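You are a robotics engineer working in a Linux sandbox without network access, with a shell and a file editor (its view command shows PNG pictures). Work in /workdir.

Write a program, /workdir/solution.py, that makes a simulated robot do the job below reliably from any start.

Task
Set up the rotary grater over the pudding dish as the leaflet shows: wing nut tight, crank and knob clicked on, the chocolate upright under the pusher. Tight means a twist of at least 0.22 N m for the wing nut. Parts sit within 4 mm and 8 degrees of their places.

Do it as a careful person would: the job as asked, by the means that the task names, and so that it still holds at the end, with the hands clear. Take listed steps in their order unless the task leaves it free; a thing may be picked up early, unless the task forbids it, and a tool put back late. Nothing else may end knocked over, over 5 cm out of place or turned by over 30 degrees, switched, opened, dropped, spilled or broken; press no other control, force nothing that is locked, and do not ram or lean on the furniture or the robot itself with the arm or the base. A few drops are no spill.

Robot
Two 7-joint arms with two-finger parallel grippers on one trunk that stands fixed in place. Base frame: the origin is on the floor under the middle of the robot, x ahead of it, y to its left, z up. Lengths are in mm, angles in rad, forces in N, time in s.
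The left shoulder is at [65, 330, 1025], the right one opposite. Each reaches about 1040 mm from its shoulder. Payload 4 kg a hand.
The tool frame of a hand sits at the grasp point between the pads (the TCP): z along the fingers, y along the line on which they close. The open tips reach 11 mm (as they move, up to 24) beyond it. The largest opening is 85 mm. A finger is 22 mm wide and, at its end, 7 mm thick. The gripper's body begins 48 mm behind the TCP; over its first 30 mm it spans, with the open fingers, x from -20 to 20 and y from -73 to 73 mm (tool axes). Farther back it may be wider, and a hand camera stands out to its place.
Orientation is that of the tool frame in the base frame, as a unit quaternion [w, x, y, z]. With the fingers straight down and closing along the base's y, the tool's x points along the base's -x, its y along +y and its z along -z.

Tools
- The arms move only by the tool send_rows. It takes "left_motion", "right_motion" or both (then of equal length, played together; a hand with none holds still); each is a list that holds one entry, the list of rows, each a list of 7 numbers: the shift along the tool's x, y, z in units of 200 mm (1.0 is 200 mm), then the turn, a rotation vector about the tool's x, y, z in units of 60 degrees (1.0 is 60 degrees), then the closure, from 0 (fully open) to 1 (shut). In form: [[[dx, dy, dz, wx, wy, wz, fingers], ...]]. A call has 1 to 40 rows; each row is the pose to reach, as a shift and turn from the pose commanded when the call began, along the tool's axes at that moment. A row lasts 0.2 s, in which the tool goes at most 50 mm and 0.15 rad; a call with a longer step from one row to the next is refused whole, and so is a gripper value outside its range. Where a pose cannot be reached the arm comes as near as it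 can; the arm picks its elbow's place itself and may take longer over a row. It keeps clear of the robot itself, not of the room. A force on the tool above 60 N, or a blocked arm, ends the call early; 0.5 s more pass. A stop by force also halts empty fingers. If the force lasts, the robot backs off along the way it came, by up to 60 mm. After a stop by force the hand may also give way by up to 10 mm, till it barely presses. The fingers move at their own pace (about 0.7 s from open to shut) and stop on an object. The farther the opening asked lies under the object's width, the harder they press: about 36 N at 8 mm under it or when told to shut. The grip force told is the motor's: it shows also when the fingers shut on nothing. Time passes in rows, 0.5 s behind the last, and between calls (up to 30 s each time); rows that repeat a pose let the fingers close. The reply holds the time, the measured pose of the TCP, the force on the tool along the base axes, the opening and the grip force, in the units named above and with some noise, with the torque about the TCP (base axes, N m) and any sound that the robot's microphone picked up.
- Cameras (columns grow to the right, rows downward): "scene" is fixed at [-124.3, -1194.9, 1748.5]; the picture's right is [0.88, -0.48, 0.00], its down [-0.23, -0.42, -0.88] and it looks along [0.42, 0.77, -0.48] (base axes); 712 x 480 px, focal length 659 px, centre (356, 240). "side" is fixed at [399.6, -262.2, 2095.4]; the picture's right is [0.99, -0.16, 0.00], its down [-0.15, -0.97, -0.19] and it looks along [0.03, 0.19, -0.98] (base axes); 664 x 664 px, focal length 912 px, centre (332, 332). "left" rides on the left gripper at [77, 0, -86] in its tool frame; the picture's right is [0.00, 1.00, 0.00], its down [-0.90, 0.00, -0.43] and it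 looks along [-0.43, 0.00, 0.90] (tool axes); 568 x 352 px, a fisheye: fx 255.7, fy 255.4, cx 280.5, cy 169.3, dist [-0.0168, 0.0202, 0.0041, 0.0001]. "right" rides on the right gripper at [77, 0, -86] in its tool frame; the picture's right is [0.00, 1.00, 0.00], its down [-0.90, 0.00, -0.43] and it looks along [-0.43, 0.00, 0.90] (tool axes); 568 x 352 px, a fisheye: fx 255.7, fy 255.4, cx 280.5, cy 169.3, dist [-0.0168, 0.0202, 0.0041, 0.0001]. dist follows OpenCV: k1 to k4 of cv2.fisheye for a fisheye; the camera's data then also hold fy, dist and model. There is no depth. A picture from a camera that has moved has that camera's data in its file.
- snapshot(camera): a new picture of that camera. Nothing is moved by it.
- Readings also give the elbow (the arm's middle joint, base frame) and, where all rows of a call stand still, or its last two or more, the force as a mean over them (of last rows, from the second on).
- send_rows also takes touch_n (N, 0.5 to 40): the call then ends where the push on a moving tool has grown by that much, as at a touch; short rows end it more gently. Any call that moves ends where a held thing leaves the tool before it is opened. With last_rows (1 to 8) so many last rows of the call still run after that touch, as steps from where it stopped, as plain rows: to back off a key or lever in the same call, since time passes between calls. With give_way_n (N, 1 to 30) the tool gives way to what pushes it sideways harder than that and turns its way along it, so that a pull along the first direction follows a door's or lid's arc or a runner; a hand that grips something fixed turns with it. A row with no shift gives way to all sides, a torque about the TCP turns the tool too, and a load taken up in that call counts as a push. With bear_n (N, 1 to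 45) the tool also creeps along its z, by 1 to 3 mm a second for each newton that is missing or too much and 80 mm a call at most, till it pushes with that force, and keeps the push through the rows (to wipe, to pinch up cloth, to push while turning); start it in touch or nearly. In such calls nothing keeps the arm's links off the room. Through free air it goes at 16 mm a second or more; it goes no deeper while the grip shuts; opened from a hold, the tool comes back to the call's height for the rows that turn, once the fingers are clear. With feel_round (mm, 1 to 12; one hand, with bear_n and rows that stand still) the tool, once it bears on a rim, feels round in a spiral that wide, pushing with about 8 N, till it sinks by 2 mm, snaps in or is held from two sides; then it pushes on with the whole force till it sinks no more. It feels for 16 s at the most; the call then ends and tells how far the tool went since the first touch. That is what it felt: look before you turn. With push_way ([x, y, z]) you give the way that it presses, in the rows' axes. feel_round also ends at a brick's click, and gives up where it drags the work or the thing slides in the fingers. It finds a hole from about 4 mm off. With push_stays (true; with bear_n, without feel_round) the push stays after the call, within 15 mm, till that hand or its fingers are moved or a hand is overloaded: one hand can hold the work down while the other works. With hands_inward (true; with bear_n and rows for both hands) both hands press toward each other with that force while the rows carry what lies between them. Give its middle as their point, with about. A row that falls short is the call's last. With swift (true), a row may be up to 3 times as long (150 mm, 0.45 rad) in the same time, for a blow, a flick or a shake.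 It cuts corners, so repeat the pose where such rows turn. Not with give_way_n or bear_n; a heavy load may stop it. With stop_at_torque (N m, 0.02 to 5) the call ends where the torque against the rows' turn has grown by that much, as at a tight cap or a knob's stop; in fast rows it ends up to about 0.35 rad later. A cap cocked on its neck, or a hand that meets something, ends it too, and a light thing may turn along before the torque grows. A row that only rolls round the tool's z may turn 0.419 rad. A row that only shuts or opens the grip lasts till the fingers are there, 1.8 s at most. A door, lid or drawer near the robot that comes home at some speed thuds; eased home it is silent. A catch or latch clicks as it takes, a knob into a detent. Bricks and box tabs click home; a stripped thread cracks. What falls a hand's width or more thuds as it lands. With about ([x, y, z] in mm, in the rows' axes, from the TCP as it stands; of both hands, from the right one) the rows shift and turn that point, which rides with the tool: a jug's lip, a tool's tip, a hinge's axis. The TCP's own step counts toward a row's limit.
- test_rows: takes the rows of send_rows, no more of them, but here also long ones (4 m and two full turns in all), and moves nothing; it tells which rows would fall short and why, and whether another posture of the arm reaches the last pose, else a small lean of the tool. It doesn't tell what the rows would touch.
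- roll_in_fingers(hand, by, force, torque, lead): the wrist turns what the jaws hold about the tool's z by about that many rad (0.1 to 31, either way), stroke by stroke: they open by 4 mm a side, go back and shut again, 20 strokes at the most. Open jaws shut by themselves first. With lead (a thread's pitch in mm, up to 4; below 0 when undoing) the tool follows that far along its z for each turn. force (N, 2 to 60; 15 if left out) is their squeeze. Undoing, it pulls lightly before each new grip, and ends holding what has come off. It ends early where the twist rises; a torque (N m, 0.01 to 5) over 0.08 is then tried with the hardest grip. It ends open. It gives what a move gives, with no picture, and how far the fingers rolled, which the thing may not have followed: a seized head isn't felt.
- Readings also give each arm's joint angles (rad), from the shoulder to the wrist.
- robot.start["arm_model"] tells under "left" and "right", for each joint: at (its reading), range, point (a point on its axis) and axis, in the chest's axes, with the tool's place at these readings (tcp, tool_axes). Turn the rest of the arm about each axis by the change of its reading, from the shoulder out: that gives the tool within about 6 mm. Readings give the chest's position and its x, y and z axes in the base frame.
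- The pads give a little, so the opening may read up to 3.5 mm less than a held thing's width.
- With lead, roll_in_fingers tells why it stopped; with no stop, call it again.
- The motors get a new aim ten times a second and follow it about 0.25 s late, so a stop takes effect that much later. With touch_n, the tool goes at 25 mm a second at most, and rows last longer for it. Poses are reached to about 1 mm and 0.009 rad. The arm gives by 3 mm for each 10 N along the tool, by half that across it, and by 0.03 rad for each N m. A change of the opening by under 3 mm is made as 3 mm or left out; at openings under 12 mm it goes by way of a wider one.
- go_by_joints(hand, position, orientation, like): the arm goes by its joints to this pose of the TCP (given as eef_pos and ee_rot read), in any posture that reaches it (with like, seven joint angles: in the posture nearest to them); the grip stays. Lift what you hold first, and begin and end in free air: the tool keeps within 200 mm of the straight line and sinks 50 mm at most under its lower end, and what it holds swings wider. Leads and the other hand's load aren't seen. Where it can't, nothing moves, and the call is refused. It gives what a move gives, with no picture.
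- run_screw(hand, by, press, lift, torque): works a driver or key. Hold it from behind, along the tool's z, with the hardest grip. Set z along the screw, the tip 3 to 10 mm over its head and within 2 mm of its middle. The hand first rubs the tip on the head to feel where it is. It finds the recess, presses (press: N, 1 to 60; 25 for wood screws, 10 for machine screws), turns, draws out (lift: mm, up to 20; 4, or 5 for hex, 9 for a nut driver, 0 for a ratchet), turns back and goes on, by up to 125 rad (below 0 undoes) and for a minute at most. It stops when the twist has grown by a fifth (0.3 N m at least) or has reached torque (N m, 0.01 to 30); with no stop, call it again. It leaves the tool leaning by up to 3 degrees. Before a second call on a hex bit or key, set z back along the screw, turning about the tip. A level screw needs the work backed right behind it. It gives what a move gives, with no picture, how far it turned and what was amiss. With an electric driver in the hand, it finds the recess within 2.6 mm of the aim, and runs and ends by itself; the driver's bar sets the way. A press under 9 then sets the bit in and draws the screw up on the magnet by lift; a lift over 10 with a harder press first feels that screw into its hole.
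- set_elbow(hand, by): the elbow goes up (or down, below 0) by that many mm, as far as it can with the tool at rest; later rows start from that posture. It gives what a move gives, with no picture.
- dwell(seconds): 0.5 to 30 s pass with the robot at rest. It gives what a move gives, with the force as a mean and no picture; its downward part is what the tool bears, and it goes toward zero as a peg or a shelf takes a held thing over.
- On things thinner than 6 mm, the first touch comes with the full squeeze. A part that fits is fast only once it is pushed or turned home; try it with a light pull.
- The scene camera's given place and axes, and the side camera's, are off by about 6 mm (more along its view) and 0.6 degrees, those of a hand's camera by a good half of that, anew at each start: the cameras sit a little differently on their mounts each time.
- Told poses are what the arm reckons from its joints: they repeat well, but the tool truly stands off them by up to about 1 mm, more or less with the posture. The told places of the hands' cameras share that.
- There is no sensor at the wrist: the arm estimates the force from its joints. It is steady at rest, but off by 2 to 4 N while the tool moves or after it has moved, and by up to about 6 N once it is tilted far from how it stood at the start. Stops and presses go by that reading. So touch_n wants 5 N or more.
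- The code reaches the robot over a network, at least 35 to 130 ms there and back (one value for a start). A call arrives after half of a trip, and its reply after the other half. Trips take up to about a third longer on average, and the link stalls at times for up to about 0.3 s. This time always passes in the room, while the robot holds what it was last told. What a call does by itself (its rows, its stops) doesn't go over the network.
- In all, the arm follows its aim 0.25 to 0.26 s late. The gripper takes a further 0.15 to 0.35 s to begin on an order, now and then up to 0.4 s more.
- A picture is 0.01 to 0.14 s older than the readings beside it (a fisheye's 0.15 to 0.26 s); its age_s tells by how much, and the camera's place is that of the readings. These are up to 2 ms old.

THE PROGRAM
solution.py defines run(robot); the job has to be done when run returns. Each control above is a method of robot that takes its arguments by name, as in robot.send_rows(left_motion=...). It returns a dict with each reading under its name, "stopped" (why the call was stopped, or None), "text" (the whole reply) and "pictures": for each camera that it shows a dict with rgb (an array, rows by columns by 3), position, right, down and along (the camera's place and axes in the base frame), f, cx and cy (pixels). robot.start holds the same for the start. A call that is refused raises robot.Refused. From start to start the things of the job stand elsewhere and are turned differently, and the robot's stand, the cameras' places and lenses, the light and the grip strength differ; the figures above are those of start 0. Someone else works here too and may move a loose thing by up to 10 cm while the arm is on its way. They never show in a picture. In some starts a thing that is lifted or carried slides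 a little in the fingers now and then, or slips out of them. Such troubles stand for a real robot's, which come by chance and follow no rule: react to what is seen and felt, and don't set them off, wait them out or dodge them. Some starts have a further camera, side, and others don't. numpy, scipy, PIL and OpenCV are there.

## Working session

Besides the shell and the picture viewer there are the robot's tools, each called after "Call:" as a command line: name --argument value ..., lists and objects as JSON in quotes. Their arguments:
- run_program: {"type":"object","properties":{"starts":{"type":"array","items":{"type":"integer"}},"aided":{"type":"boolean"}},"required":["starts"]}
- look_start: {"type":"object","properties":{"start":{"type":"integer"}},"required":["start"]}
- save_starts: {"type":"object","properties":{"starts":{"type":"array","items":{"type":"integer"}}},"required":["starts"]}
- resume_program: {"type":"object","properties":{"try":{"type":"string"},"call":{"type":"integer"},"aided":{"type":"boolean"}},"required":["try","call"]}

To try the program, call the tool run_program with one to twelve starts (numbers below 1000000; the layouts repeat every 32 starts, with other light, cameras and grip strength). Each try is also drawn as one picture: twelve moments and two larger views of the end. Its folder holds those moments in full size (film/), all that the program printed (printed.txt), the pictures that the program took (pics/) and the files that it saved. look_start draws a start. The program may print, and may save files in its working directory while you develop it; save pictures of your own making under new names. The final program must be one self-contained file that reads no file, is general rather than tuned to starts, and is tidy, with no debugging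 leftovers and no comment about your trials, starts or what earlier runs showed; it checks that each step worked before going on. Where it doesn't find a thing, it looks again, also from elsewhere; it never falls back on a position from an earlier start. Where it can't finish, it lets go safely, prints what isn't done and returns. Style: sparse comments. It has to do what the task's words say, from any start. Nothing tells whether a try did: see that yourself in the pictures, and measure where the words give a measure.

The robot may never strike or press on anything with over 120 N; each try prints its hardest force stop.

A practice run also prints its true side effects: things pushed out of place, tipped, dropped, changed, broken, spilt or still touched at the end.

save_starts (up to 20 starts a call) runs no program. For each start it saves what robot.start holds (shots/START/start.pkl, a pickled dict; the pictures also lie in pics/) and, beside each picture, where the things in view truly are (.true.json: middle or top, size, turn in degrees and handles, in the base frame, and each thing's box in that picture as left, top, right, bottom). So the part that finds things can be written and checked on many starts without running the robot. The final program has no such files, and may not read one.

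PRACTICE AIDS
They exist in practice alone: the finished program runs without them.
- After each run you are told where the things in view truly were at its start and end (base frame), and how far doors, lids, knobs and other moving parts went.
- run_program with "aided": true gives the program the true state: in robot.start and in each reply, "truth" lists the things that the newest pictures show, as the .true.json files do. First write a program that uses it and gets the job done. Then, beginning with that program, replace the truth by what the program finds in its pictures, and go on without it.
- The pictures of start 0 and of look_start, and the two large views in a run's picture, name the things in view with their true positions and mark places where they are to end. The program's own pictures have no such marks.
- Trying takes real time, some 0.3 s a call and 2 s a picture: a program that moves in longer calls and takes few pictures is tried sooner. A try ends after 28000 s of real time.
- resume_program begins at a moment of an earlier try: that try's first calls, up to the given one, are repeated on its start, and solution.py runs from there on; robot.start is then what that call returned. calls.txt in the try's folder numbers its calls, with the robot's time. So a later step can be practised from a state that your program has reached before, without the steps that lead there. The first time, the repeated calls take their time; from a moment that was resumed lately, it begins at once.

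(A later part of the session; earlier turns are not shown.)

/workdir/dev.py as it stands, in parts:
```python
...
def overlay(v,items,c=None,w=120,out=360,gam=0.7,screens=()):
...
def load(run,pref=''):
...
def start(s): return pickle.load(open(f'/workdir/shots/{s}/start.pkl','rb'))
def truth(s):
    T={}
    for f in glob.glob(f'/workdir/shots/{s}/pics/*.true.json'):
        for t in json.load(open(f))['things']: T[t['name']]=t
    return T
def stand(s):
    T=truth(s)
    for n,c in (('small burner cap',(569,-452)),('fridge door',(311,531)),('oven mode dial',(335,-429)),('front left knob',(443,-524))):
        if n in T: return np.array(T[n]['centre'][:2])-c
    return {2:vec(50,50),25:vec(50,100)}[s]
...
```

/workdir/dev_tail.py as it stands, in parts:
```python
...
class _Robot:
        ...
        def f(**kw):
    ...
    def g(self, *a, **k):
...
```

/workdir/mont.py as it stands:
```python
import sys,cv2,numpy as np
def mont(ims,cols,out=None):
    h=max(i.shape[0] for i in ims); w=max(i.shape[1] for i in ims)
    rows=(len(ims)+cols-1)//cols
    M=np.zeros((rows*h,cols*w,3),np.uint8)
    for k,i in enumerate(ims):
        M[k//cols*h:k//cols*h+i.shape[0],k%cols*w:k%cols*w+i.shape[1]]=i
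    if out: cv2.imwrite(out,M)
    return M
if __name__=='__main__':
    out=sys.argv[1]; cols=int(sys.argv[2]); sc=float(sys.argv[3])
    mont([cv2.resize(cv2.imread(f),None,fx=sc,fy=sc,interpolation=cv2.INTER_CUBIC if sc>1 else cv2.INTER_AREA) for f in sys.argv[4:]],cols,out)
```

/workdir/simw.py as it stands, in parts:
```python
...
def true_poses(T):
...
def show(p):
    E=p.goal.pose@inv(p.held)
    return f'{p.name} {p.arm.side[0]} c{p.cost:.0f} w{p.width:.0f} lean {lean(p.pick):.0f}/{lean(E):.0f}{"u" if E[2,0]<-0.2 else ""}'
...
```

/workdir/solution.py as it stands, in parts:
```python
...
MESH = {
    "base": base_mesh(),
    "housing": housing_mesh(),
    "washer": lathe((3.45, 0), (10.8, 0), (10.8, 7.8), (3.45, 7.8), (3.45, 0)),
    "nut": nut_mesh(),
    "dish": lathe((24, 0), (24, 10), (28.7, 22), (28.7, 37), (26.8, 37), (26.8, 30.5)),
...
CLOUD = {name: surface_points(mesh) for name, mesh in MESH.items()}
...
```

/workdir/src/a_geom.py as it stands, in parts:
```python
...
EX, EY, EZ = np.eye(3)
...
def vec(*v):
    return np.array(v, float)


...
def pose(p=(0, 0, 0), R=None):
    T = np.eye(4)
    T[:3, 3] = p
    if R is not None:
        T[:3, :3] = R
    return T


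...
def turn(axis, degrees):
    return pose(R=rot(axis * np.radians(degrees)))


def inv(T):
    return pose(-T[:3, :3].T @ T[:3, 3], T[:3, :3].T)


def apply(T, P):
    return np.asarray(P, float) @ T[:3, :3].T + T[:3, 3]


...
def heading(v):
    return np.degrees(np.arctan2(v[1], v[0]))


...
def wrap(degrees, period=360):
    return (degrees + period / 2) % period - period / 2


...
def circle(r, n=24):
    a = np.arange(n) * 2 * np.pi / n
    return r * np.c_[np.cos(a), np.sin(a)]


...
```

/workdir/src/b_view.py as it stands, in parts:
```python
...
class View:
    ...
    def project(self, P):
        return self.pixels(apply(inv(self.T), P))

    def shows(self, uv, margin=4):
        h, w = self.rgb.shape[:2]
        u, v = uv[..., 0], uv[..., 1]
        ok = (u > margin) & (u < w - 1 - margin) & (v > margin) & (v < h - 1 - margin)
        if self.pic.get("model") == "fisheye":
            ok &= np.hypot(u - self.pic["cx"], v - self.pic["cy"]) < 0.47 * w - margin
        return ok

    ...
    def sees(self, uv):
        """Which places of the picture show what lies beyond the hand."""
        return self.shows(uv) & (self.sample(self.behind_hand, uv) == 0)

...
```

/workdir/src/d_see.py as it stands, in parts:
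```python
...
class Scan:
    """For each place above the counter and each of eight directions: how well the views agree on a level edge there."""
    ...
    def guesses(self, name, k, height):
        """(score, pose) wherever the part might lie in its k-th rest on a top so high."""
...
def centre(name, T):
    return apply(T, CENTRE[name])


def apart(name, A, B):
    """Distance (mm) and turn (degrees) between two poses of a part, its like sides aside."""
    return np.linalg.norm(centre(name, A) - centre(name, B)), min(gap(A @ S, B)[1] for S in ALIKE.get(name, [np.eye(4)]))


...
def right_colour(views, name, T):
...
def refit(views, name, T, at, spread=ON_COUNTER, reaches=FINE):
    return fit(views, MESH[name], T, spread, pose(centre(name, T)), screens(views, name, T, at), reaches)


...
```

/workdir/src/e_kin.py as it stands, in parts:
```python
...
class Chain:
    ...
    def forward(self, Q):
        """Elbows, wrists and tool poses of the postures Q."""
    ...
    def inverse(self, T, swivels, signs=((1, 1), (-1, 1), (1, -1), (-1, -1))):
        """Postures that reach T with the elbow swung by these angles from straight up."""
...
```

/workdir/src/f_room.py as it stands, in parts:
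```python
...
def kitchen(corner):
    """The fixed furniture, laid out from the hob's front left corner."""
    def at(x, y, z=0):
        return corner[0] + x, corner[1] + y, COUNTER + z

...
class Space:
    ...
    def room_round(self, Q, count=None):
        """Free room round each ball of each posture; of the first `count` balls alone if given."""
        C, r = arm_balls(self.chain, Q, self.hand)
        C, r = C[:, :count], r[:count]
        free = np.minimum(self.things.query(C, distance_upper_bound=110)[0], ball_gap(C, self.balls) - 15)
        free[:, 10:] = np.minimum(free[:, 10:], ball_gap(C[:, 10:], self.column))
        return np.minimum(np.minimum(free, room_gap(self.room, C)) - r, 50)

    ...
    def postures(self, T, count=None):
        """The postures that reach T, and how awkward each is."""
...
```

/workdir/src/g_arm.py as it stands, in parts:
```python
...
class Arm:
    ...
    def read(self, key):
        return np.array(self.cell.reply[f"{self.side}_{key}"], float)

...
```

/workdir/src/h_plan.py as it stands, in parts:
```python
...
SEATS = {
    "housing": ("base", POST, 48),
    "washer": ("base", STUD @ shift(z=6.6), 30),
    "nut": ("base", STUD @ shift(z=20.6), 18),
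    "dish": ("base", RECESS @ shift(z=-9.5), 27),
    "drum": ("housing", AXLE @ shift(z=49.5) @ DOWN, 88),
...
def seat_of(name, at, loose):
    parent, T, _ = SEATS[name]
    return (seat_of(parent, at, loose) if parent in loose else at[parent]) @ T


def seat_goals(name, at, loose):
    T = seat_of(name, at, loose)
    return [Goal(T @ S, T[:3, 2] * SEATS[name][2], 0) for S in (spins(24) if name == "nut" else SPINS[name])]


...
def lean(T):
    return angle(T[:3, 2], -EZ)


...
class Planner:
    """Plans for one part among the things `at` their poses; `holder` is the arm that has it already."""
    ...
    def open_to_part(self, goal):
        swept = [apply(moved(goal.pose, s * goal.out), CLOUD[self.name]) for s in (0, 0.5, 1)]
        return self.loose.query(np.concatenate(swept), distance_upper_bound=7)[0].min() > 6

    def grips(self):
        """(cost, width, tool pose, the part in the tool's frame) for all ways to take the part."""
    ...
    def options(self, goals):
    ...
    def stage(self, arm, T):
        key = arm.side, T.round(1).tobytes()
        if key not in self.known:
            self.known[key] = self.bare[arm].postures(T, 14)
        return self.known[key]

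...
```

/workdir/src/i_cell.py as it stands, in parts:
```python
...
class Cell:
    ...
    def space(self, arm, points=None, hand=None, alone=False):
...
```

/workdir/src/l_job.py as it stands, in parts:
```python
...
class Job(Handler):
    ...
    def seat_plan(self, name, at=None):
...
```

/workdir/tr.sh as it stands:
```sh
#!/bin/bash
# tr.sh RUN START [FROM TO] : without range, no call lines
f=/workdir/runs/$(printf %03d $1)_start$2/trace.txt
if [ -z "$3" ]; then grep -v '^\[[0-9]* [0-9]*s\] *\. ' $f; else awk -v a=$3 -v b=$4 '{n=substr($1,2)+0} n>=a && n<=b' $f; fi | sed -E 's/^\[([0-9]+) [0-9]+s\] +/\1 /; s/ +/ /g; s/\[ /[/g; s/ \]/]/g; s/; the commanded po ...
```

```bash
cd /workdir; W=150 ./tr.sh 31 2 228 252; sed -n 238,241p runs/031_start2/calls.txt | cut -c1-400; cat simw.py | head -50
```

```text
228 . go_b l [563.1 59.4 976.3] F [1.7 0.9 0.6] Mz 0.08 op 57.6 
228 aim <dish left c25 w57 lean 30/30 cam 0.5 n8 to [563.7 55.2 908.8]>
230 locate_in_hand dish M(0.33,181) 0.55 moved [-0.4 0.4 0.1] 0.7deg err [0.2 1.2 1.1] tilt 0 yaw 158.0
230 locate_assembly base M(0.64,513) moved [-0.8 -1. -0.2] 0.3deg err [-0.3 -1. 0.4] tilt 0 yaw -90.0
230 insert left 
231 . send l [562.1 57.3 972.8] F [1.8 1. 1.] Mz 0.18 op 57.6 {'touch_n': 10} 
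232 . send l [562.5 59. 951.2] F [1.8 0.6 1.7] Mz 0.06 op 57.6 {'touch_n': 7} stopped in row 19 : TOUCH
232 let_go left
233 . send l [562.5 59. 951.3] F [1.1 0.1 1.5] Mz 0.02 op 68.0 
234 . send l [560.1 69. 968.7] F [1.5 0.6 -2.4] Mz -0.09 op 68.0 
235 . send l [550.1 75.6 992.8] F [2.4 1. -0.3] Mz -0.12 op 68.0 the left forearm leant on something, up to 28 N
236 . dwell the left forearm leant on something, up to 28 N
237 confirm dish M(0.79,119) M(0.79,119) moved [0.4 0.5 2.1] 1.3deg err [-0.9 -0.8 0.] tilt 0 yaw 158.0
237 step
237 next_move drum
237 next_move -> <drum left c23 w53 lean 15/30 cam 0.0 n4 to [563.3 -62.2 1007.7]> True
237 seat <drum left c23 w53 lean 15/30 cam 0.0 n4 to [563.3 -62.2 1007.7]>
237 take <drum left c23 w53 lean 15/30 cam 0.0 n4 to [563.3 -62.2 1007.7]>
238 . send l [549.7 75.4 993.2] F [2. 1.1 -0.4] Mz 0.0 op 64.8 the left forearm leant on something, up to 29 N
239 . go_b l [554.1 77.4 994.7] F [1.4 1.1 0.3] Mz 0.02 op 64.8 the left forearm leant on something, up to 43 N | stopped : the arm was blocked (forea
239 !! take Trouble('stopped : the arm was blocked (forearm on something outside)
239 recover
239 step
239 next_move drum
239 next_move -> <drum left c23 w53 lean 15/30 cam 0.0 n4 to [563.3 -62.2 1007.7]> True
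239 seat <drum left c23 w53 lean 15/30 cam 0.0 n4 to [563.3 -62.2 1007.7]>
239 take <drum left c23 w53 lean 15/30 cam 0.0 n4 to [563.3 -62.2 1007.7]>
240 . send l [554.2 77.4 994.7] F [1.3 1.1 0.3] Mz 0.02 op 64.8 the left forearm leant on something, up to 5 N
241 . go_b l [699.2 135. 980.6] F [-0.6 -0.1 0.7] Mz 0.08 op 64.8 the left forearm leant on something, up to 15 N
242 . send l [699.6 134.2 995.4] F [1.7 -0.4 -1.3] Mz -0.05 op 64.8 
244 locate drum M(0.67,205) moved [-1.7 -1.4 -0.4] 0.1deg err [-0.6 -1.5 0.1] tilt 90 yaw -112.0
245 . send l [697.4 133.4 974.2] F [0. 0.8 2.3] Mz 0.13 op 64.8 {'touch_n': 12} 
246 . send l [697.9 132.5 940.7] F [0. 0.4 2.6] Mz 0.04 op 64.8 {'touch_n': 10} 
247 . send l [698.2 133.3 940.8] F [0. 0.5 1.6] Mz -0.02 op 51.1 
248 . send l [697.9 132.9 966.] F [-0.6 1. -1.1] Mz -0.02 op 51.1 
249 . go_b l [699.8 135. 981.] F [0.5 1. -0.6] Mz -0.06 op 51.1 
250 . go_b l [628.9 126.2 999.9] F [0.4 0.7 0.3] Mz -0.01 op 51.1 
251 . go_b l [558.3 115.6 1017.8] F [1.4 0.2 0.4] Mz 0.15 op 51.1 
252 . go_b l [558.2 116. 1017.4] F [1.3 0.3 0.4] Mz 0.1 op 51.1 
252 aim <drum left c23 w53 lean 15/30 cam 0.0 n4 to [563.3 -62.2 1007.7]>
238 520.9 s send_rows
239 521.9 s go_by_joints
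240 524.5 s send_rows
241 526.7 s go_by_joints
# offline world from truth (dev)
from dev import *
import time
NAMES={'grater base':'base','grater housing':'housing','thick washer':'washer','pudding dish':'dish','grater drum':'drum','grater hopper':'hopper','chocolate chunk':'chocolate','grater pusher':'pusher','wing nut':'nut','grater crank':'crank','crank knob':'knob','drum rest':'rest'}
def true_poses(T):
    at={}
    for k,t in T.items():
        if k not in NAMES: continue
        n=NAMES[k]; c=vec(*t['centre']); yaw=t['yaw']
        P=MESH[n].tris.reshape(-1,3); mid=(P.min(0)+P.max(0))/2
        if n=='drum':
            yaw=T['drum rest']['yaw'] if 'drum rest' in T else yaw+8
            A=turn(EZ,yaw+180)@turn(EY,90)
        elif n=='knob' and t['tilt']>45: A=turn(EZ,yaw+180)@turn(EY,86)
        else: A=turn(EZ,yaw)
        at[n]=pose(c)@A@pose(-mid)
        if n not in('drum','knob'): at[n][2,3]=900
    if 'rest' not in at and 'drum' in at: at['rest']=pose((*apply(at['drum'],(0,0,51))[:2],900))@turn(EZ,heading(at['drum'][:3,2]))
    return at
class FArm:
    def __init__(s,st,side): s.side=side; s.chain=Chain(st['arm_model'][side],vec(*st['chest position']))
class FCell:
    def __init__(s,k):
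        st=start(k); s.arms=[FArm(st,'right'),FArm(st,'left')]; s.at=true_poses(truth(k)); s.room=kitchen(vec(396,-312)+stand(k))
        s.loose=set(SPINS); s.corner=vec(396,-312)+stand(k)
    def over_counter(s,P,m=0):
        P=P[...,:2]-s.corner
        return (P[...,0]>-48+m)&(P[...,0]<302-m)&(P[...,1]>m)&(P[...,1]<525-m)
    def space(s,arm,points,hand,alone=False):
        return Space(arm.chain,hand,s.room,np.zeros((0,4)),points)
def seats(B):
    H=B@POST; K=H@AXLE@shift(z=34)
    return dict(housing=H,washer=B@STUD@shift(z=6.6),nut=B@STUD@shift(z=19),dish=B@RECESS@shift(z=-3),drum=H@AXLE@shift(z=49.5)@DOWN,crank=K,knob=K@shift(52,0,7.5),hopper=H@shift(z=118),chocolate=H@shift(z=140),pusher=H@shift(z=142.7))
LEAD=dict(housing=50,washer=32,nut=22,dish=25,drum=90,crank=30,knob=36,hopper=25,chocolate=30,pusher=30)
def goals(n,G): return [Goal(G@A,G[:3,2]*LEAD[n],0) for A in (spins(24) if n=='nut' else SPINS[n])]
def show(p):
    E=p.goal.pose@inv(p.held)
    return f'{p.name} {p.arm.side[0]} c{p.cost:.0f} w{p.width:.0f} lean {lean(p.pick):.0f}/{lean(E):.0f}{"u" if E[2,0]<-0.2 else ""}'
if __name__=='__main__':
  for k in map(int,sys.argv[1:]):
    c=FCell(k); out=[]; t=time.time()
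    for n,G in seats(c.at['base']).items():
        p=Planner(c,n,c.at).best(goals(n,G))
        if p is None:
            p=Planner(c,n,{k:T for k,T in c.at.items() if k==n or k not in c.loose}).best(goals(n,G))
            out.append(f'**{n} NONE**' if p is None else f'**{n} blocked by {in_the_way(p,{k:c.at[k] for k in c.loose if k!=n})}**')
        elif p.cost>30: out.append(show(p))
        else: out.append(n[:3]+p.arm.side[0].upper())
        c.at[n]=G; c.loose.discard(n)
    print('==',k,stand(k),round(heading(c.at['base'][:3,0])),f'{time.time()-t:.0f}s',' | '.join(out),flush=True)
```

```bash
cd /workdir
cat > v/pl.py <<'E'
from simw import *
class Fake:
    def __init__(s,k): s.start=start(k)
def world(k):
    j=Job(Fake(k)); j.corner=vec(396,-312)+stand(k); j.room=kitchen(j.corner); j.at=true_poses(truth(k)); j.moves=dict.fromkeys(SEATS,0); return j
if __name__=='__main__':
  for k in map(int,sys.argv[1:]):
    j=world(k); out=[]; t=time.time()
    if abs(wrap(heading(j.at['base'][:3,0])+90))>35: j.at['base']=pose(j.at['base'][:3,3])@turn(EZ,-90)
    for n in SEATS:
        p=j.seat_plan(n)
        if p is None or p.cost>35:
            P=Planner(j,n,j.at); G=P.grips(); ok={a.side[0]:sum(len(P.stage(a,g[2])[0])>0 for g in sorted(G,key=lambda g:g[0])[:300:3]) for a in j.arms}
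            q=j.seat_plan(n,{k:T for k,T in j.at.items() if k==n or k not in j.loose})
            out.append(f'{n} {"NONE" if p is None else round(p.cost)} at{(centre(n,j.at[n])[:2]-j.corner).round()} grips{len(G)} {ok} alone {q and round(q.cost)}')
        j.at[n]=seat_of(n,j.at,j.loose); j.loose.discard(n)
    print('==',k,stand(k),round(heading(j.at['base'][:3,0])),(j.at['base'][:2,3]-j.corner).round(),f'{time.time()-t:.0f}s',' | '.join(out),flush=True)
E
export OMP_NUM_THREADS=1; (timeout 570 ./py v/pl.py $(seq 0 2 31) > /tmp/p0.txt 2>&1 &  timeout 570 ./py v/pl.py $(seq 1 2 31) > /tmp/p1.txt 2>&1; wait); cat /tmp/p0.txt /tmp/p1.txt | sort -k2 -n | sed 's/  */ /g'
```

```text
== 0 [0. 0.] -90 [103. 280.] 43s crank NONE at[203. 201.] grips19 {'r': 7, 'l': 0} alone None | knob NONE at[183. 86.] grips187 {'r': 63, 'l': 11} alone 14 | chocolate 42 at[ 7. 244.] grips27 {'r': 8, 'l': 8} alone 42
== 1 [ 50. -50.] -91 [ 85. 280.] 56s drum 44 at[216. 325.] grips26 {'r': 9, 'l': 2} alone 44 | chocolate 41 at[228. 143.] grips27 {'r': 9, 'l': 2} alone 41
== 2 [50. 50.] -90 [103. 280.] 50s drum 35 at[249. 367.] grips21 {'r': 1, 'l': 7} alone 35 | chocolate 46 at[229. 262.] grips21 {'r': 4, 'l': 4} alone 46
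== 3 [ 50. 100.] -95 [ 65. 283.] 38s chocolate 41 at[ 2. 115.] grips42 {'r': 13, 'l': 11} alone 41
== 4 [100. 50.] -98 [ 90. 269.] 28s knob NONE at[157. 118.] grips103 {'r': 35, 'l': 4} alone None | chocolate 41 at[ 17. 406.] grips26 {'r': 7, 'l': 8} alone 41
== 5 [ 0. 150.] -84 [ 81. 303.] 31s chocolate 41 at[262. 188.] grips34 {'r': 4, 'l': 9} alone 41
== 6 [100. 100.] -87 [133. 268.] 32s hopper NONE at[249. 203.] grips2 {'r': 1, 'l': 0} alone None | chocolate 40 at[ 13. 132.] grips42 {'r': 13, 'l': 10} alone 40
== 7 [ 50. 100.] -84 [ 90. 269.] 35s nut NONE at[212. 237.] grips7 {'r': 3, 'l': 1} alone 36 | chocolate 54 at[203. 184.] grips3 {'r': 1, 'l': 1} alone 47
== 8 [50. 0.] -89 [108. 242.] 42s chocolate 42 at[254. 75.] grips22 {'r': 8, 'l': 1} alone 42
== 9 [0. 0.] -88 [124. 265.] 36s chocolate 42 at[273. 232.] grips20 {'r': 4, 'l': 4} alone 42
== 10 [ 0. 50.] -90 [122. 280.] 31s knob NONE at[-15. 242.] grips170 {'r': 57, 'l': 57} alone 4 | chocolate 41 at[ -1. 333.] grips40 {'r': 11, 'l': 12} alone 41
== 11 [ 0. 50.] -89 [ 91. 282.] 41s drum 40 at[255. 312.] grips33 {'r': 5, 'l': 9} alone 40 | chocolate 42 at[163. 113.] grips32 {'r': 10, 'l': 7} alone 42
== 12 [ 0. 150.] -90 [103. 280.] 33s chocolate 53 at[245. 487.] grips8 {'r': 1, 'l': 2} alone 53
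== 13 [ 0. 50.] -90 [103. 280.] 35s chocolate 41 at[285. 397.] grips13 {'r': 3, 'l': 5} alone 41
== 14 [50. 50.] -90 [ 82. 284.] 37s knob NONE at[181. 234.] grips3 {'r': 1, 'l': 0} alone None | chocolate 44 at[246. 270.] grips16 {'r': 6, 'l': 1} alone 44
== 15 [ 0. 50.] -89 [100. 264.] 34s drum 49 at[247. 337.] grips24 {'r': 3, 'l': 5} alone 20 | chocolate 41 at[190. 385.] grips32 {'r': 7, 'l': 10} alone 41
== 16 [ 0. 50.] -94 [ 79. 278.] 38s crank NONE at[256. 189.] grips50 {'r': 17, 'l': 10} alone None | chocolate 43 at[224. 255.] grips28 {'r': 6, 'l': 9} alone 43
== 17 [ 0. 50.] -88 [108. 277.] 36s knob NONE at[73. 93.] grips21 {'r': 7, 'l': 6} alone 7 | chocolate 42 at[-20. 193.] grips43 {'r': 14, 'l': 12} alone 42
== 18 [100. -50.] -90 [103. 280.] 25s drum NONE at[174. 451.] grips12 {'r': 2, 'l': 2} alone None | chocolate 41 at[288. 130.] grips17 {'r': 6, 'l': 0} alone 41
== 19 [ 0. 50.] -90 [103. 280.] 43s chocolate 46 at[220. 287.] grips14 {'r': 3, 'l': 3} alone 46
== 20 [ 50. 150.] -87 [105. 267.] 34s chocolate 42 at[162. 34.] grips25 {'r': 9, 'l': 4} alone 42
== 21 [ 0. 50.] -100 [ 79. 263.] 49s knob 39 at[193. 195.] grips90 {'r': 29, 'l': 5} alone 30 | chocolate 44 at[ 88. 110.] grips21 {'r': 7, 'l': 2} alone 44
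== 22 [ 0. 50.] -89 [ 92. 281.] 32s chocolate 42 at[234. 175.] grips29 {'r': 10, 'l': 4} alone 42
== 23 [ 0. 50.] -90 [112. 262.] 33s chocolate 42 at[ -9. 117.] grips44 {'r': 11, 'l': 10} alone 42
== 24 [ 50. 100.] -90 [103. 280.] 39s knob NONE at[154. 410.] grips122 {'r': 9, 'l': 37} alone None | chocolate 40 at[166. 47.] grips38 {'r': 11, 'l': 7} alone 40
== 25 [ 50. 100.] -92 [114. 281.] 42s chocolate 44 at[147. 105.] grips22 {'r': 8, 'l': 4} alone 44
== 26 [ 0. 100.] -90 [ 77. 281.] 32s chocolate 44 at[171. 173.] grips22 {'r': 8, 'l': 4} alone 44
== 27 [50. 50.] -90 [103. 280.] 38s chocolate 41 at[ 29. 126.] grips42 {'r': 11, 'l': 9} alone 41
== 28 [ 50. 100.] -86 [115. 289.] 35s chocolate 40 at[149. 45.] grips33 {'r': 11, 'l': 4} alone 40 | pusher 48 at[226. 253.] grips5 {'r': 0, 'l': 2} alone 48
== 30 [ 0. 150.] -91 [102. 248.] 31s chocolate 41 at[277. 115.] grips19 {'r': 6, 'l': 4} alone 41
```

```bash
cd /workdir; cat > v/st.py <<'E'
from simw import *
class Fake:
    def __init__(s,k): s.start=start(k%32)
def resume(run,k,call=None):
    S=[]
    with open(f'/workdir/runs/{run:03d}_start{k}/steps.pkl','rb') as f:
        while f.peek(1): S.append(pickle.load(f))
    st=S[-1] if call is None else [s for s in S if s['n']<=call][-1]
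    j=Job(Fake(k)); j.at,j.loose,j.missing,j.corner,j.tight,j.moves=(st[x] for x in('at','loose','missing','corner','tight','moves')); j.room=kitchen(j.corner)
    for a in j.arms: a.mount,a.closure,a.holds,a.held,a.width=st['arms'][a.side]
    return j
def topview(j,out='v/a.png',extra=None):
    im=np.full((800,1150,3),255,np.uint8); f=lambda P:np.c_[1100-2*(P[:,1]-j.corner[1]),700-2*(P[:,0]-j.corner[0])].astype(int)
    cv2.rectangle(im,(50,96),(1100,796),(0,0,0))
    for n,T in j.at.items():
        P=apply(T,CLOUD[n])
        for p,z in zip(f(P),P[:,2]): cv2.circle(im,tuple(p),2,(0,int((z-900)*1.5),200) if n not in j.loose else (200,int((z-900)*1.5),0),-1)
        cv2.putText(im,n,tuple(f(P.mean(0)[None])[0]),0,.6,(0,0,0),2)
    if extra is not None:
        for p in f(extra): cv2.circle(im,tuple(p),1,(0,160,0),-1)
    return im
E
cat > v/t.py <<'E'
exec(open('v/st.py').read())
for k,n in((12,'washer'),(13,'nut')):
    j=resume(31,k); print(k,j.corner-vec(396,-312)-stand(k),{m:(centre(m,T)[:2]-j.corner).round() for m,T in j.at.items()})
    P=Planner(j,n,j.at); G=P.grips(); goals=seat_goals(n,j.at,j.loose); O=P.options(goals); print(len(G),len(O),[P.open_to_part(g) for g in goals][:2])
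    for c,w,T,h,g in O[:200:20]: print(round(c),w,round(lean(T)),T[:3,2].round(1),[len(P.stage(a,T)[0]) for a in j.arms],[len(P.stage(a,g.pose@inv(h))[0]) for a in j.arms])
    print(j.seat_plan(n) is None)
E
./py v/t.py
```

```text
12 [2. 0.] {'base': array([101., 282.]), 'housing': array([113., 249.]), 'drum': array([251., 381.]), 'dish': array([163., 438.]), 'hopper': array([232., 102.]), 'crank': array([116.,  89.]), 'pusher': array([273., 276.]), 'chocolate': array([244., 488.]), 'knob': array([ 8., 94.]), 'nut': array([209., 237.]), 'washer': array([236., 354.]), 'rest': array([252., 371.])}
0 0 [np.True_, np.True_]
True
13 [-4.  2.] {'base': array([107., 278.]), 'housing': array([118., 244.]), 'drum': array([222., 379.]), 'dish': array([243., 468.]), 'hopper': array([166., 135.]), 'crank': array([73., 67.]), 'pusher': array([265., 141.]), 'chocolate': array([289., 395.]), 'knob': array([121.,  51.]), 'washer': array([ 64., 248.]), 'nut': array([327., 184.]), 'rest': array([221., 369.])}
2 0 [np.True_, np.True_]
True
```

```bash
cd /workdir; ./tr.sh 31 12 | grep -E "washer|!!|recogn|missing" | cut -c1-170; ./tr.sh 31 13 | grep -E "nut|!!|recogn|missing" | cut -c1-170; ./py - <<'E'
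from simw import *
for k,n in((12,'thick washer'),(13,'wing nut')): print(truth(k)[n]['centre'], vec(396,-312)+stand(k))
E
```

```text
41 recognise True
41 missing {'washer'}
60 recognise False
60 found washer [633.5 192.2 910.7] [-1. -0.1 -0.] err [217.5 -154.8 6.7] tilt 0 yaw 68.0
60 missing set()
94 next_move washer
94 lay_anew washer 
94 !! next_move Lost('there is no way to bring the washer to its place')
<run_path>.Lost: there is no way to bring the washer to its place
94 END 195.1 loose {'washer', 'knob', 'dish', 'nut', 'crank', 'chocolate', 'pusher', 'drum', 'hopper'}
38 recognise True
38 missing {'nut'}
63 recognise False
63 found nut [719.3 -75.7 926.7] [0. -0.8 -0.6] err [163.9 -298.6 16.3] tilt 0 yaw -97.0
63 missing set()
119 next_move nut
119 lay_anew nut 
119 !! next_move Lost('there is no way to bring the nut to its place')
<run_path>.Lost: there is no way to bring the nut to its place
119 END 223.2 loose {'hopper', 'pusher', 'crank', 'knob', 'drum', 'chocolate', 'nut', 'dish'}
[416.0, 347.0, 904.0] [ 396. -162.]
[557.0, 223.0, 909.0] [ 396. -262.]
```

```bash
cd /workdir; cat > v/t.py <<'E'
from simw import *
ims=[]
for k,n in((12,'washer'),(13,'nut')):
    S=load(f'31:{k}'); st=next(s for s,v in S if s['state']['at'].get('rest') is not None)['state']; T=true_poses(truth(k))[n]
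    V=[v for s,v in S[:8]]
    for s,v in S[:8]:
        v.mount=st['arms'][s['cam']][0]; uv=v.project(centre(n,T))
        if v.shows(uv,-10):
            m=refit([v],n,T,st['at']); im=overlay(v,[(MESH[n],T)],w=70,out=230); cv2.putText(im,f"{k} {s['cam'][0]} {m.share:.2f} {m.length} {v.sees(uv[None,None])[0,0]}",(2,14),0,.45,(0,255,255)); ims.append(im)
    scan=Scan(V,st['corner']+(-60,-60),st['corner']+(340,540)); G=sorted(scan.guesses(n,0,0),key=lambda g:-g[0]); at={a:b for a,b in st['at'].items() if a!=n}
    print(k,[(round(g[0],2),round(apart(n,g[1],T)[0])) for g in G[:14]],'true fit',refit(V,n,T,at)[1:],right_colour(V,n,T),'false fit',refit([v for s,v in S if s['tag'].startswith('find')],n,st['at'][n],at)[1:])
mont(ims,7,'v/a.png')
E
./py v/t.py
```

```text
12 [(np.float64(0.38), 413), (np.float64(0.38), 413), (np.float64(0.32), 218), (np.float64(0.32), 218), (np.float64(0.3), 223), (np.float64(0.3), 98), (np.float64(0.29), 98), (np.float64(0.29), 221)] true fit (np.float64(0.6653225806451611), np.int64(61)) True false fit (np.float64(0.49570200573065915), np.int64(23))
13 [(np.float64(0.31), 230), (np.float64(0.3), 230), (np.float64(0.3), 230), (np.float64(0.3), 230), (np.float64(0.29), 228), (np.float64(0.29), 230), (np.float64(0.29), 228), (np.float64(0.28), 231), (np.float64(0.28), 228), (np.float64(0.28), 230), (np.float64(0.28), 230), (np.float64(0.28), 230), (np.float64(0.28), 228), (np.float64(0.28), 230)] true fit (np.float64(0.6807610993657506), np.int64(156)) True false fit (np.float64(0.4657709532949457), np.int64(133))
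```

View /workdir/v/a.png

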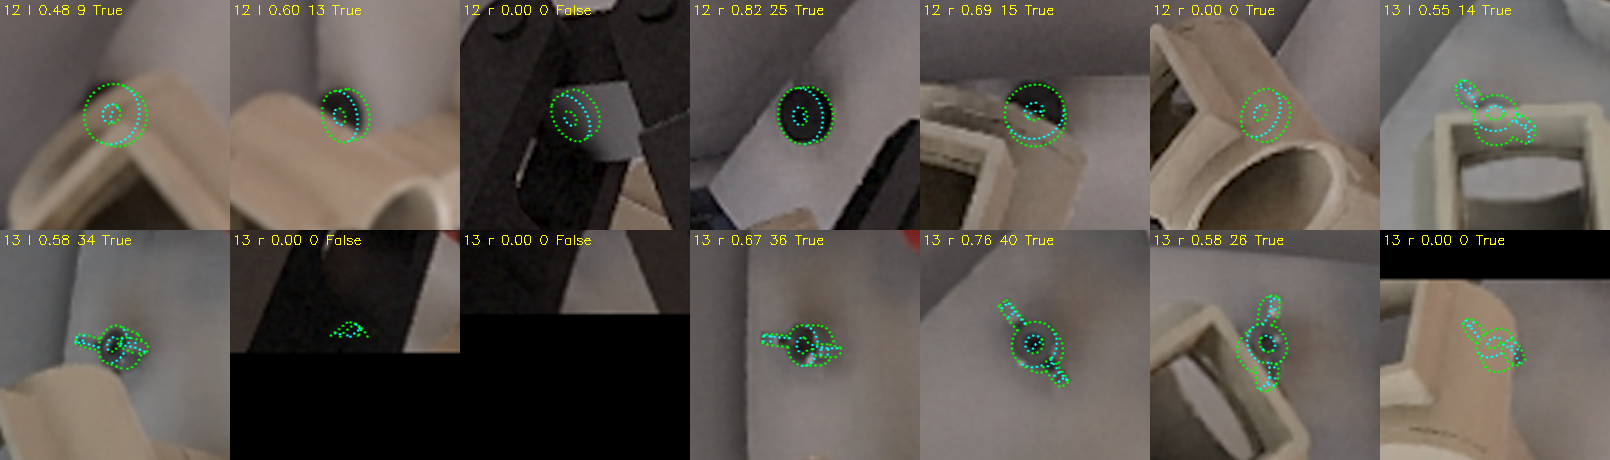

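```bash
cd /workdir; W=200 ./tr.sh 31 5 228 266 | grep -vE "go_b|step|next_move|seat <|aim <|recover|let_go" | head -34; for s in 3 20 2 26; do W=200 ./tr.sh 31 $s 1 999 | awk '/aim <drum/{f=1} /let_go/{f=0} f' | grep -E "send|locate"; done; ./py - <<'E'
from dev import *
for k in (3,5,20):
    s,v=load(f'31:{k}')[-1]; S=load(f'31:{k}'); T={}
    for s,v in S: T.update({t['name'].split()[-1]:t for t in s['truth']})
    print(k,[(n,T[n]['centre'],T[n]['foot_top_z']) for n in('drum','crank','knob')])
E
```

```text
231 locate_in_hand drum M(0.30,216) 0.41 moved [-2.5 1.2 3.7] 3.3deg err [-3.1 1.7 3.2] tilt 90 yaw 5.0
231 locate_assembly base M(0.91,81) moved [-0.1 -0.2 -0.] 0.0deg err [-0.7 0.4 1.] tilt 0 yaw -85.0
231 insert left 
232 . send l [479.1 234.3 1015.4] F [-0.6 -1.1 -1.6] Mz 0.04 op 52.8 {'touch_n': 10} 
233 . send l [482. 203.8 1015.6] F [0.6 0.4 -2.8] Mz 0.03 op 52.8 {'touch_n': 7} stopped in row 24 : TOUCH
234 . send l [481.9 205.6 1015.1] F [0.4 -0.5 -2.7] Mz -0.01 op 52.8 
235 . send l [479.1 201.6 1015.8] F [-1. 5.8 -1.9] Mz 0.02 op 52.8 {'feel_round': 4} the left tool went since the first touch: [-2.8, -2.2, 0.1]
236 . send l [476.1 233.7 1014.8] F [-0.1 -3.4 -3.2] Mz 0.19 op 52.8 
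236 !! insert Trouble("the drum doesn't go in")
243 locate_in_hand drum M(0.26,181) 0.42 moved [-0.2 1.4 0.2] 2.4deg err [-2.1 2.5 5.] tilt 96 yaw 25.0
243 locate_assembly base M(0.91,86) moved [0.3 -0.2 -0.] 0.1deg err [-0.3 0.2 1.] tilt 0 yaw -85.0
243 insert left 
244 . send l [481.3 232.8 1014.3] F [-1.5 -0.3 -2.1] Mz -0.01 op 52.8 {'touch_n': 10} 
245 . send l [484.7 203.4 1015.1] F [-1.4 1.8 -1.7] Mz -0.08 op 52.8 {'touch_n': 7} stopped in row 24 : TOUCH
246 . send l [484.7 204.8 1014.4] F [-1.2 -0.1 -2.3] Mz -0.01 op 52.8 
247 . send l [486.2 201.1 1018.5] F [1.3 7.1 -2.] Mz 0.3 op 52.8 {'feel_round': 4} the left tool went since the first touch: [1.1, -2.2, 3.5]
248 . send l [482. 233.5 1017.8] F [-0.2 -0.6 -1.8] Mz -0.07 op 52.8 
248 !! insert Trouble("the drum doesn't go in")
257 locate_in_hand drum M(0.26,199) 0.49 moved [-0. 0.3 -0.5] 1.1deg err [-1.9 1.5 4.6] tilt 94 yaw 19.0
257 locate_assembly base M(0.92,88) moved [-0.1 -0.2 -0.] 0.0deg err [-0.5 0.1 0.9] tilt 0 yaw -85.0
257 insert left 
258 . send l [481.6 233. 1014.2] F [-0.6 1.3 -3.4] Mz -0.06 op 52.8 {'touch_n': 10} 
259 . send l [485. 202.2 1015.6] F [-1.1 2.3 -3.2] Mz -0.01 op 52.4 {'touch_n': 7} stopped in row 25 : TOUCH
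260 . send l [484.3 203.4 1015.3] F [-1.1 0.8 -2.3] Mz -0.08 op 52.4 
261 . send l [488.1 148.7 1019.7] F [0.9 2.8 -2.6] Mz -0.05 op 52.4 {'feel_round': 4} the left tool went since the first touch: [2.8, -53.2, 3.8] | stopped in row 3 : it sank and bears again, or is he
262 . send l [488.1 148.4 1019.8] F [0.9 1.1 -1.7] Mz -0.07 op 62.3 
263 . send l [483.4 148. 1039.] F [-0.2 0.5 -2.3] Mz -0.06 op 62.3 
264 . send l [475. 172.6 1062.7] F [-0.2 -1.3 -3.7] Mz 0.0 op 62.3 
266 confirm drum M(0.42,126) M(0.42,126) moved [0.2 -0. 0.9] 1.5deg err [0.3 -3.5 1.3] tilt 89 yaw 4.0
266 take <crank right c30 w25 lean 20/80 cam 0.5 n8 to [497.4 79.2 1008.3]>
253 locate_in_hand drum M(0.16,229) 0.41 moved [-1.7 2.4 3.8] 3.5deg err [-1.5 2.7 3.7] tilt 90 yaw -6.0
253 locate_assembly base M(0.94,89) moved [0. -0.2 -0.] 0.0deg err [-0. 0.4 0.3] tilt 0 yaw -95.0
254 . send l [530.2 161.8 1015.2] F [-1.5 -0.9 0.6] Mz 0.2 op 51.2 {'touch_n': 10} 
255 . send l [527.9 131.4 1015.9] F [-0.2 0.1 -0.1] Mz 0.0 op 51.2 {'touch_n': 7} stopped in row 25 : TOUCH
256 . send l [527.6 132.9 1015.3] F [-0.2 -1.4 0.2] Mz 0.07 op 51.2 
257 . send l [519.1 77.5 1018.6] F [-0.6 1.4 -2.3] Mz -0.07 op 51.2 {'feel_round': 4} the left tool went since the first touch: [-8.8, -53.7, 2.8] | stopped in row 3 : it sank and bears again, or is h
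238 locate_in_hand drum M(0.29,293) 0.60 moved [0.1 0. -0.2] 0.0deg err [-0.9 0.8 -0.4] tilt 90 yaw 2.0
238 locate_assembly base M(0.54,297) moved [-0.1 -0.6 -0.1] 0.7deg err [-1.4 0.1 1.9] tilt 0 yaw -89.0
239 . send l [554.5 200.9 1018.7] F [1.1 0.3 0.2] Mz -0.2 op 52.9 {'touch_n': 10} 
240 . send l [556.8 147.6 1018.6] F [-0.2 0.1 -0.6] Mz -0.01 op 52.9 {'touch_n': 7} 
241 . send l [556.5 132.5 1018.8] F [0. 0.9 -0.5] Mz 0.04 op 52.9 {'touch_n': 7} stopped in row 16 : TOUCH
242 . send l [557. 133.3 1019.3] F [-0.4 -1.1 -1.4] Mz -0.04 op 52.9 
243 . send l [559. 115.4 1018.2] F [0.5 0.5 0.2] Mz -0.27 op 52.9 {'feel_round': 4} the left tool went since the first touch: [2.0, -17.2, -0.8] | stopped in row 3 : it sank and bears again, or is hel
254 locate_in_hand drum M(0.28,280) 0.59 moved [-0.1 1.1 -0.1] 0.2deg err [-0.7 -0.2 -0.2] tilt 89 yaw -3.0
254 locate_assembly base M(0.73,239) moved [-0.7 -0.3 0.] 0.3deg err [-1. -1.3 0.4] tilt 0 yaw -90.0
255 . send l [558.2 109.8 1018.7] F [0.8 1. 0.7] Mz -0.02 op 51.1 {'touch_n': 10} 
256 . send l [557.9 56.4 1018.3] F [1.9 1.6 0.4] Mz -0.1 op 51.1 {'touch_n': 7} 
257 . send l [558.3 26.4 1018.9] F [-0.7 4.4 0.9] Mz -0.01 op 51.1 {'touch_n': 7} 
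253 locate_in_hand drum M(0.32,199) 0.45 moved [-0.3 -0.5 0.4] 0.5deg err [-2.4 -0.2 -0.] tilt 89 yaw -1.0
253 locate_assembly base M(0.91,85) moved [0.4 0.2 -0.] 0.0deg err [0.4 0.6 0.2] tilt 0 yaw -90.0
254 . send l [489.3 164.4 1018.2] F [-1.5 0.3 0.4] Mz 0.05 op 51.5 {'touch_n': 10} 
255 . send l [489.1 110.7 1019.] F [-2.5 1.8 -0.6] Mz -0.08 op 51.5 {'touch_n': 7} 
256 . send l [489.4 79.3 1018.4] F [-3.1 5.2 1.2] Mz -0.3 op 51.5 {'touch_n': 7} 
3 [('drum', [523.0, 38.0, 1007.0], [973.0, 1041.0]), ('crank', [520.0, -9.0, 984.0], [946.0, 1021.0]), ('knob', [521.0, -21.0, 957.0], [940.0, 973.0])]Traceback (most recent call last):
  File "<stdin>", line 5, in <module>
KeyError: 'foot_top_z'
```

```bash
cd /workdir; cat > v/t.py <<'E'
exec(open('v/st.py').read())
j=resume(31,2,215); p=j.seat_plan('dish'); print(show(p)); a=p.arm; S=load('31:2'); sp=j.space(a,alone=True)
q=p.postures[-1]; print('corner err',j.corner-vec(396,-312)-stand(2))
for T in [p.poses[-1],p.goal.pose@inv(p.held)]+[s['left'] for s,v in S if s['tag'].endswith('@237')]:
    Q=a.chain.inverse(T,np.arange(-170,171,2)); k=np.linalg.norm(Q-q,axis=1).argmin(); print(T[:3,3],Q[k],sp.room_round(Q[k:k+1],14)[0].round(), a.chain.forward(Q[k])[:2])
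print([ (round(float(sp.room_round(Q[i:i+1],14)[0].min())),Q[i].round(1)[:3]) for i in range(k-12,k+13,4)])
E
./py v/t.py; ls runs/031_start2/pics | sed -n 30,34p; cat runs/031_start2/pics/$(ls runs/031_start2/pics | grep json | sed -n 20p) | head -c 600
```

```text
dish l c25 w57 lean 30/30
corner err [-4.  2.]
[562.63  59.01 977.07] [ 0.97  0.79  1.3   1.6  -1.3   1.47  1.82] [50. 50. 50. 50. 50. 50. 50. 50. 50. 50. 42. 14. 50. 50.] (array([[ 241.5 ,   85.14, 1315.11]]), array([[ 522.13,  208.32, 1245.13]]))
[562.65  59.02 950.07] [ 0.96  0.83  1.27  1.64 -1.33  1.43  1.87] [50. 50. 50. 50. 50. 50. 50. 50. 50. 50. 43. 14. 50. 50.] (array([[ 249.01,   79.31, 1305.16]]), array([[ 522.15,  208.33, 1218.13]]))
[550.   75.4 992.9] [ 0.95  0.75  1.31  1.62 -1.26  1.5   1.86] [50. 50. 50. 50. 50. 50. 50. 50. 50. 48. 23. -7. 30. 50.] (array([[ 236.27,   99.44, 1329.66]]), array([[ 513.99,  228.82, 1259.27]]))
[(-7, array([0.7, 0.5, 0.8])), (-7, array([0.8, 0.6, 1. ])), (-7, array([0.9, 0.7, 1.2])), (-7, array([1. , 0.7, 1.3])), (-7, array([1. , 0.8, 1.4])), (-7, array([1. , 0.9, 1.6])), (-7, array([1. , 1. , 1.7]))]
096_left.png
106_left.json
106_left.png
117_left.json
117_left.png
{"position": [547.1, -0.5, 1091.2], "right": [0.2638, -0.9646, -0.0013], "down": [-0.9604, -0.2628, 0.0937], "along": [-0.0907, -0.0234, -0.9956], "f": 255.7, "cx": 280.5, "cy": 169.3, "fy": 255.4, "dist": [-0.0168, 0.0202, 0.0041, 0.0001], "model": "fisheye", "age_s": 0.196}
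```

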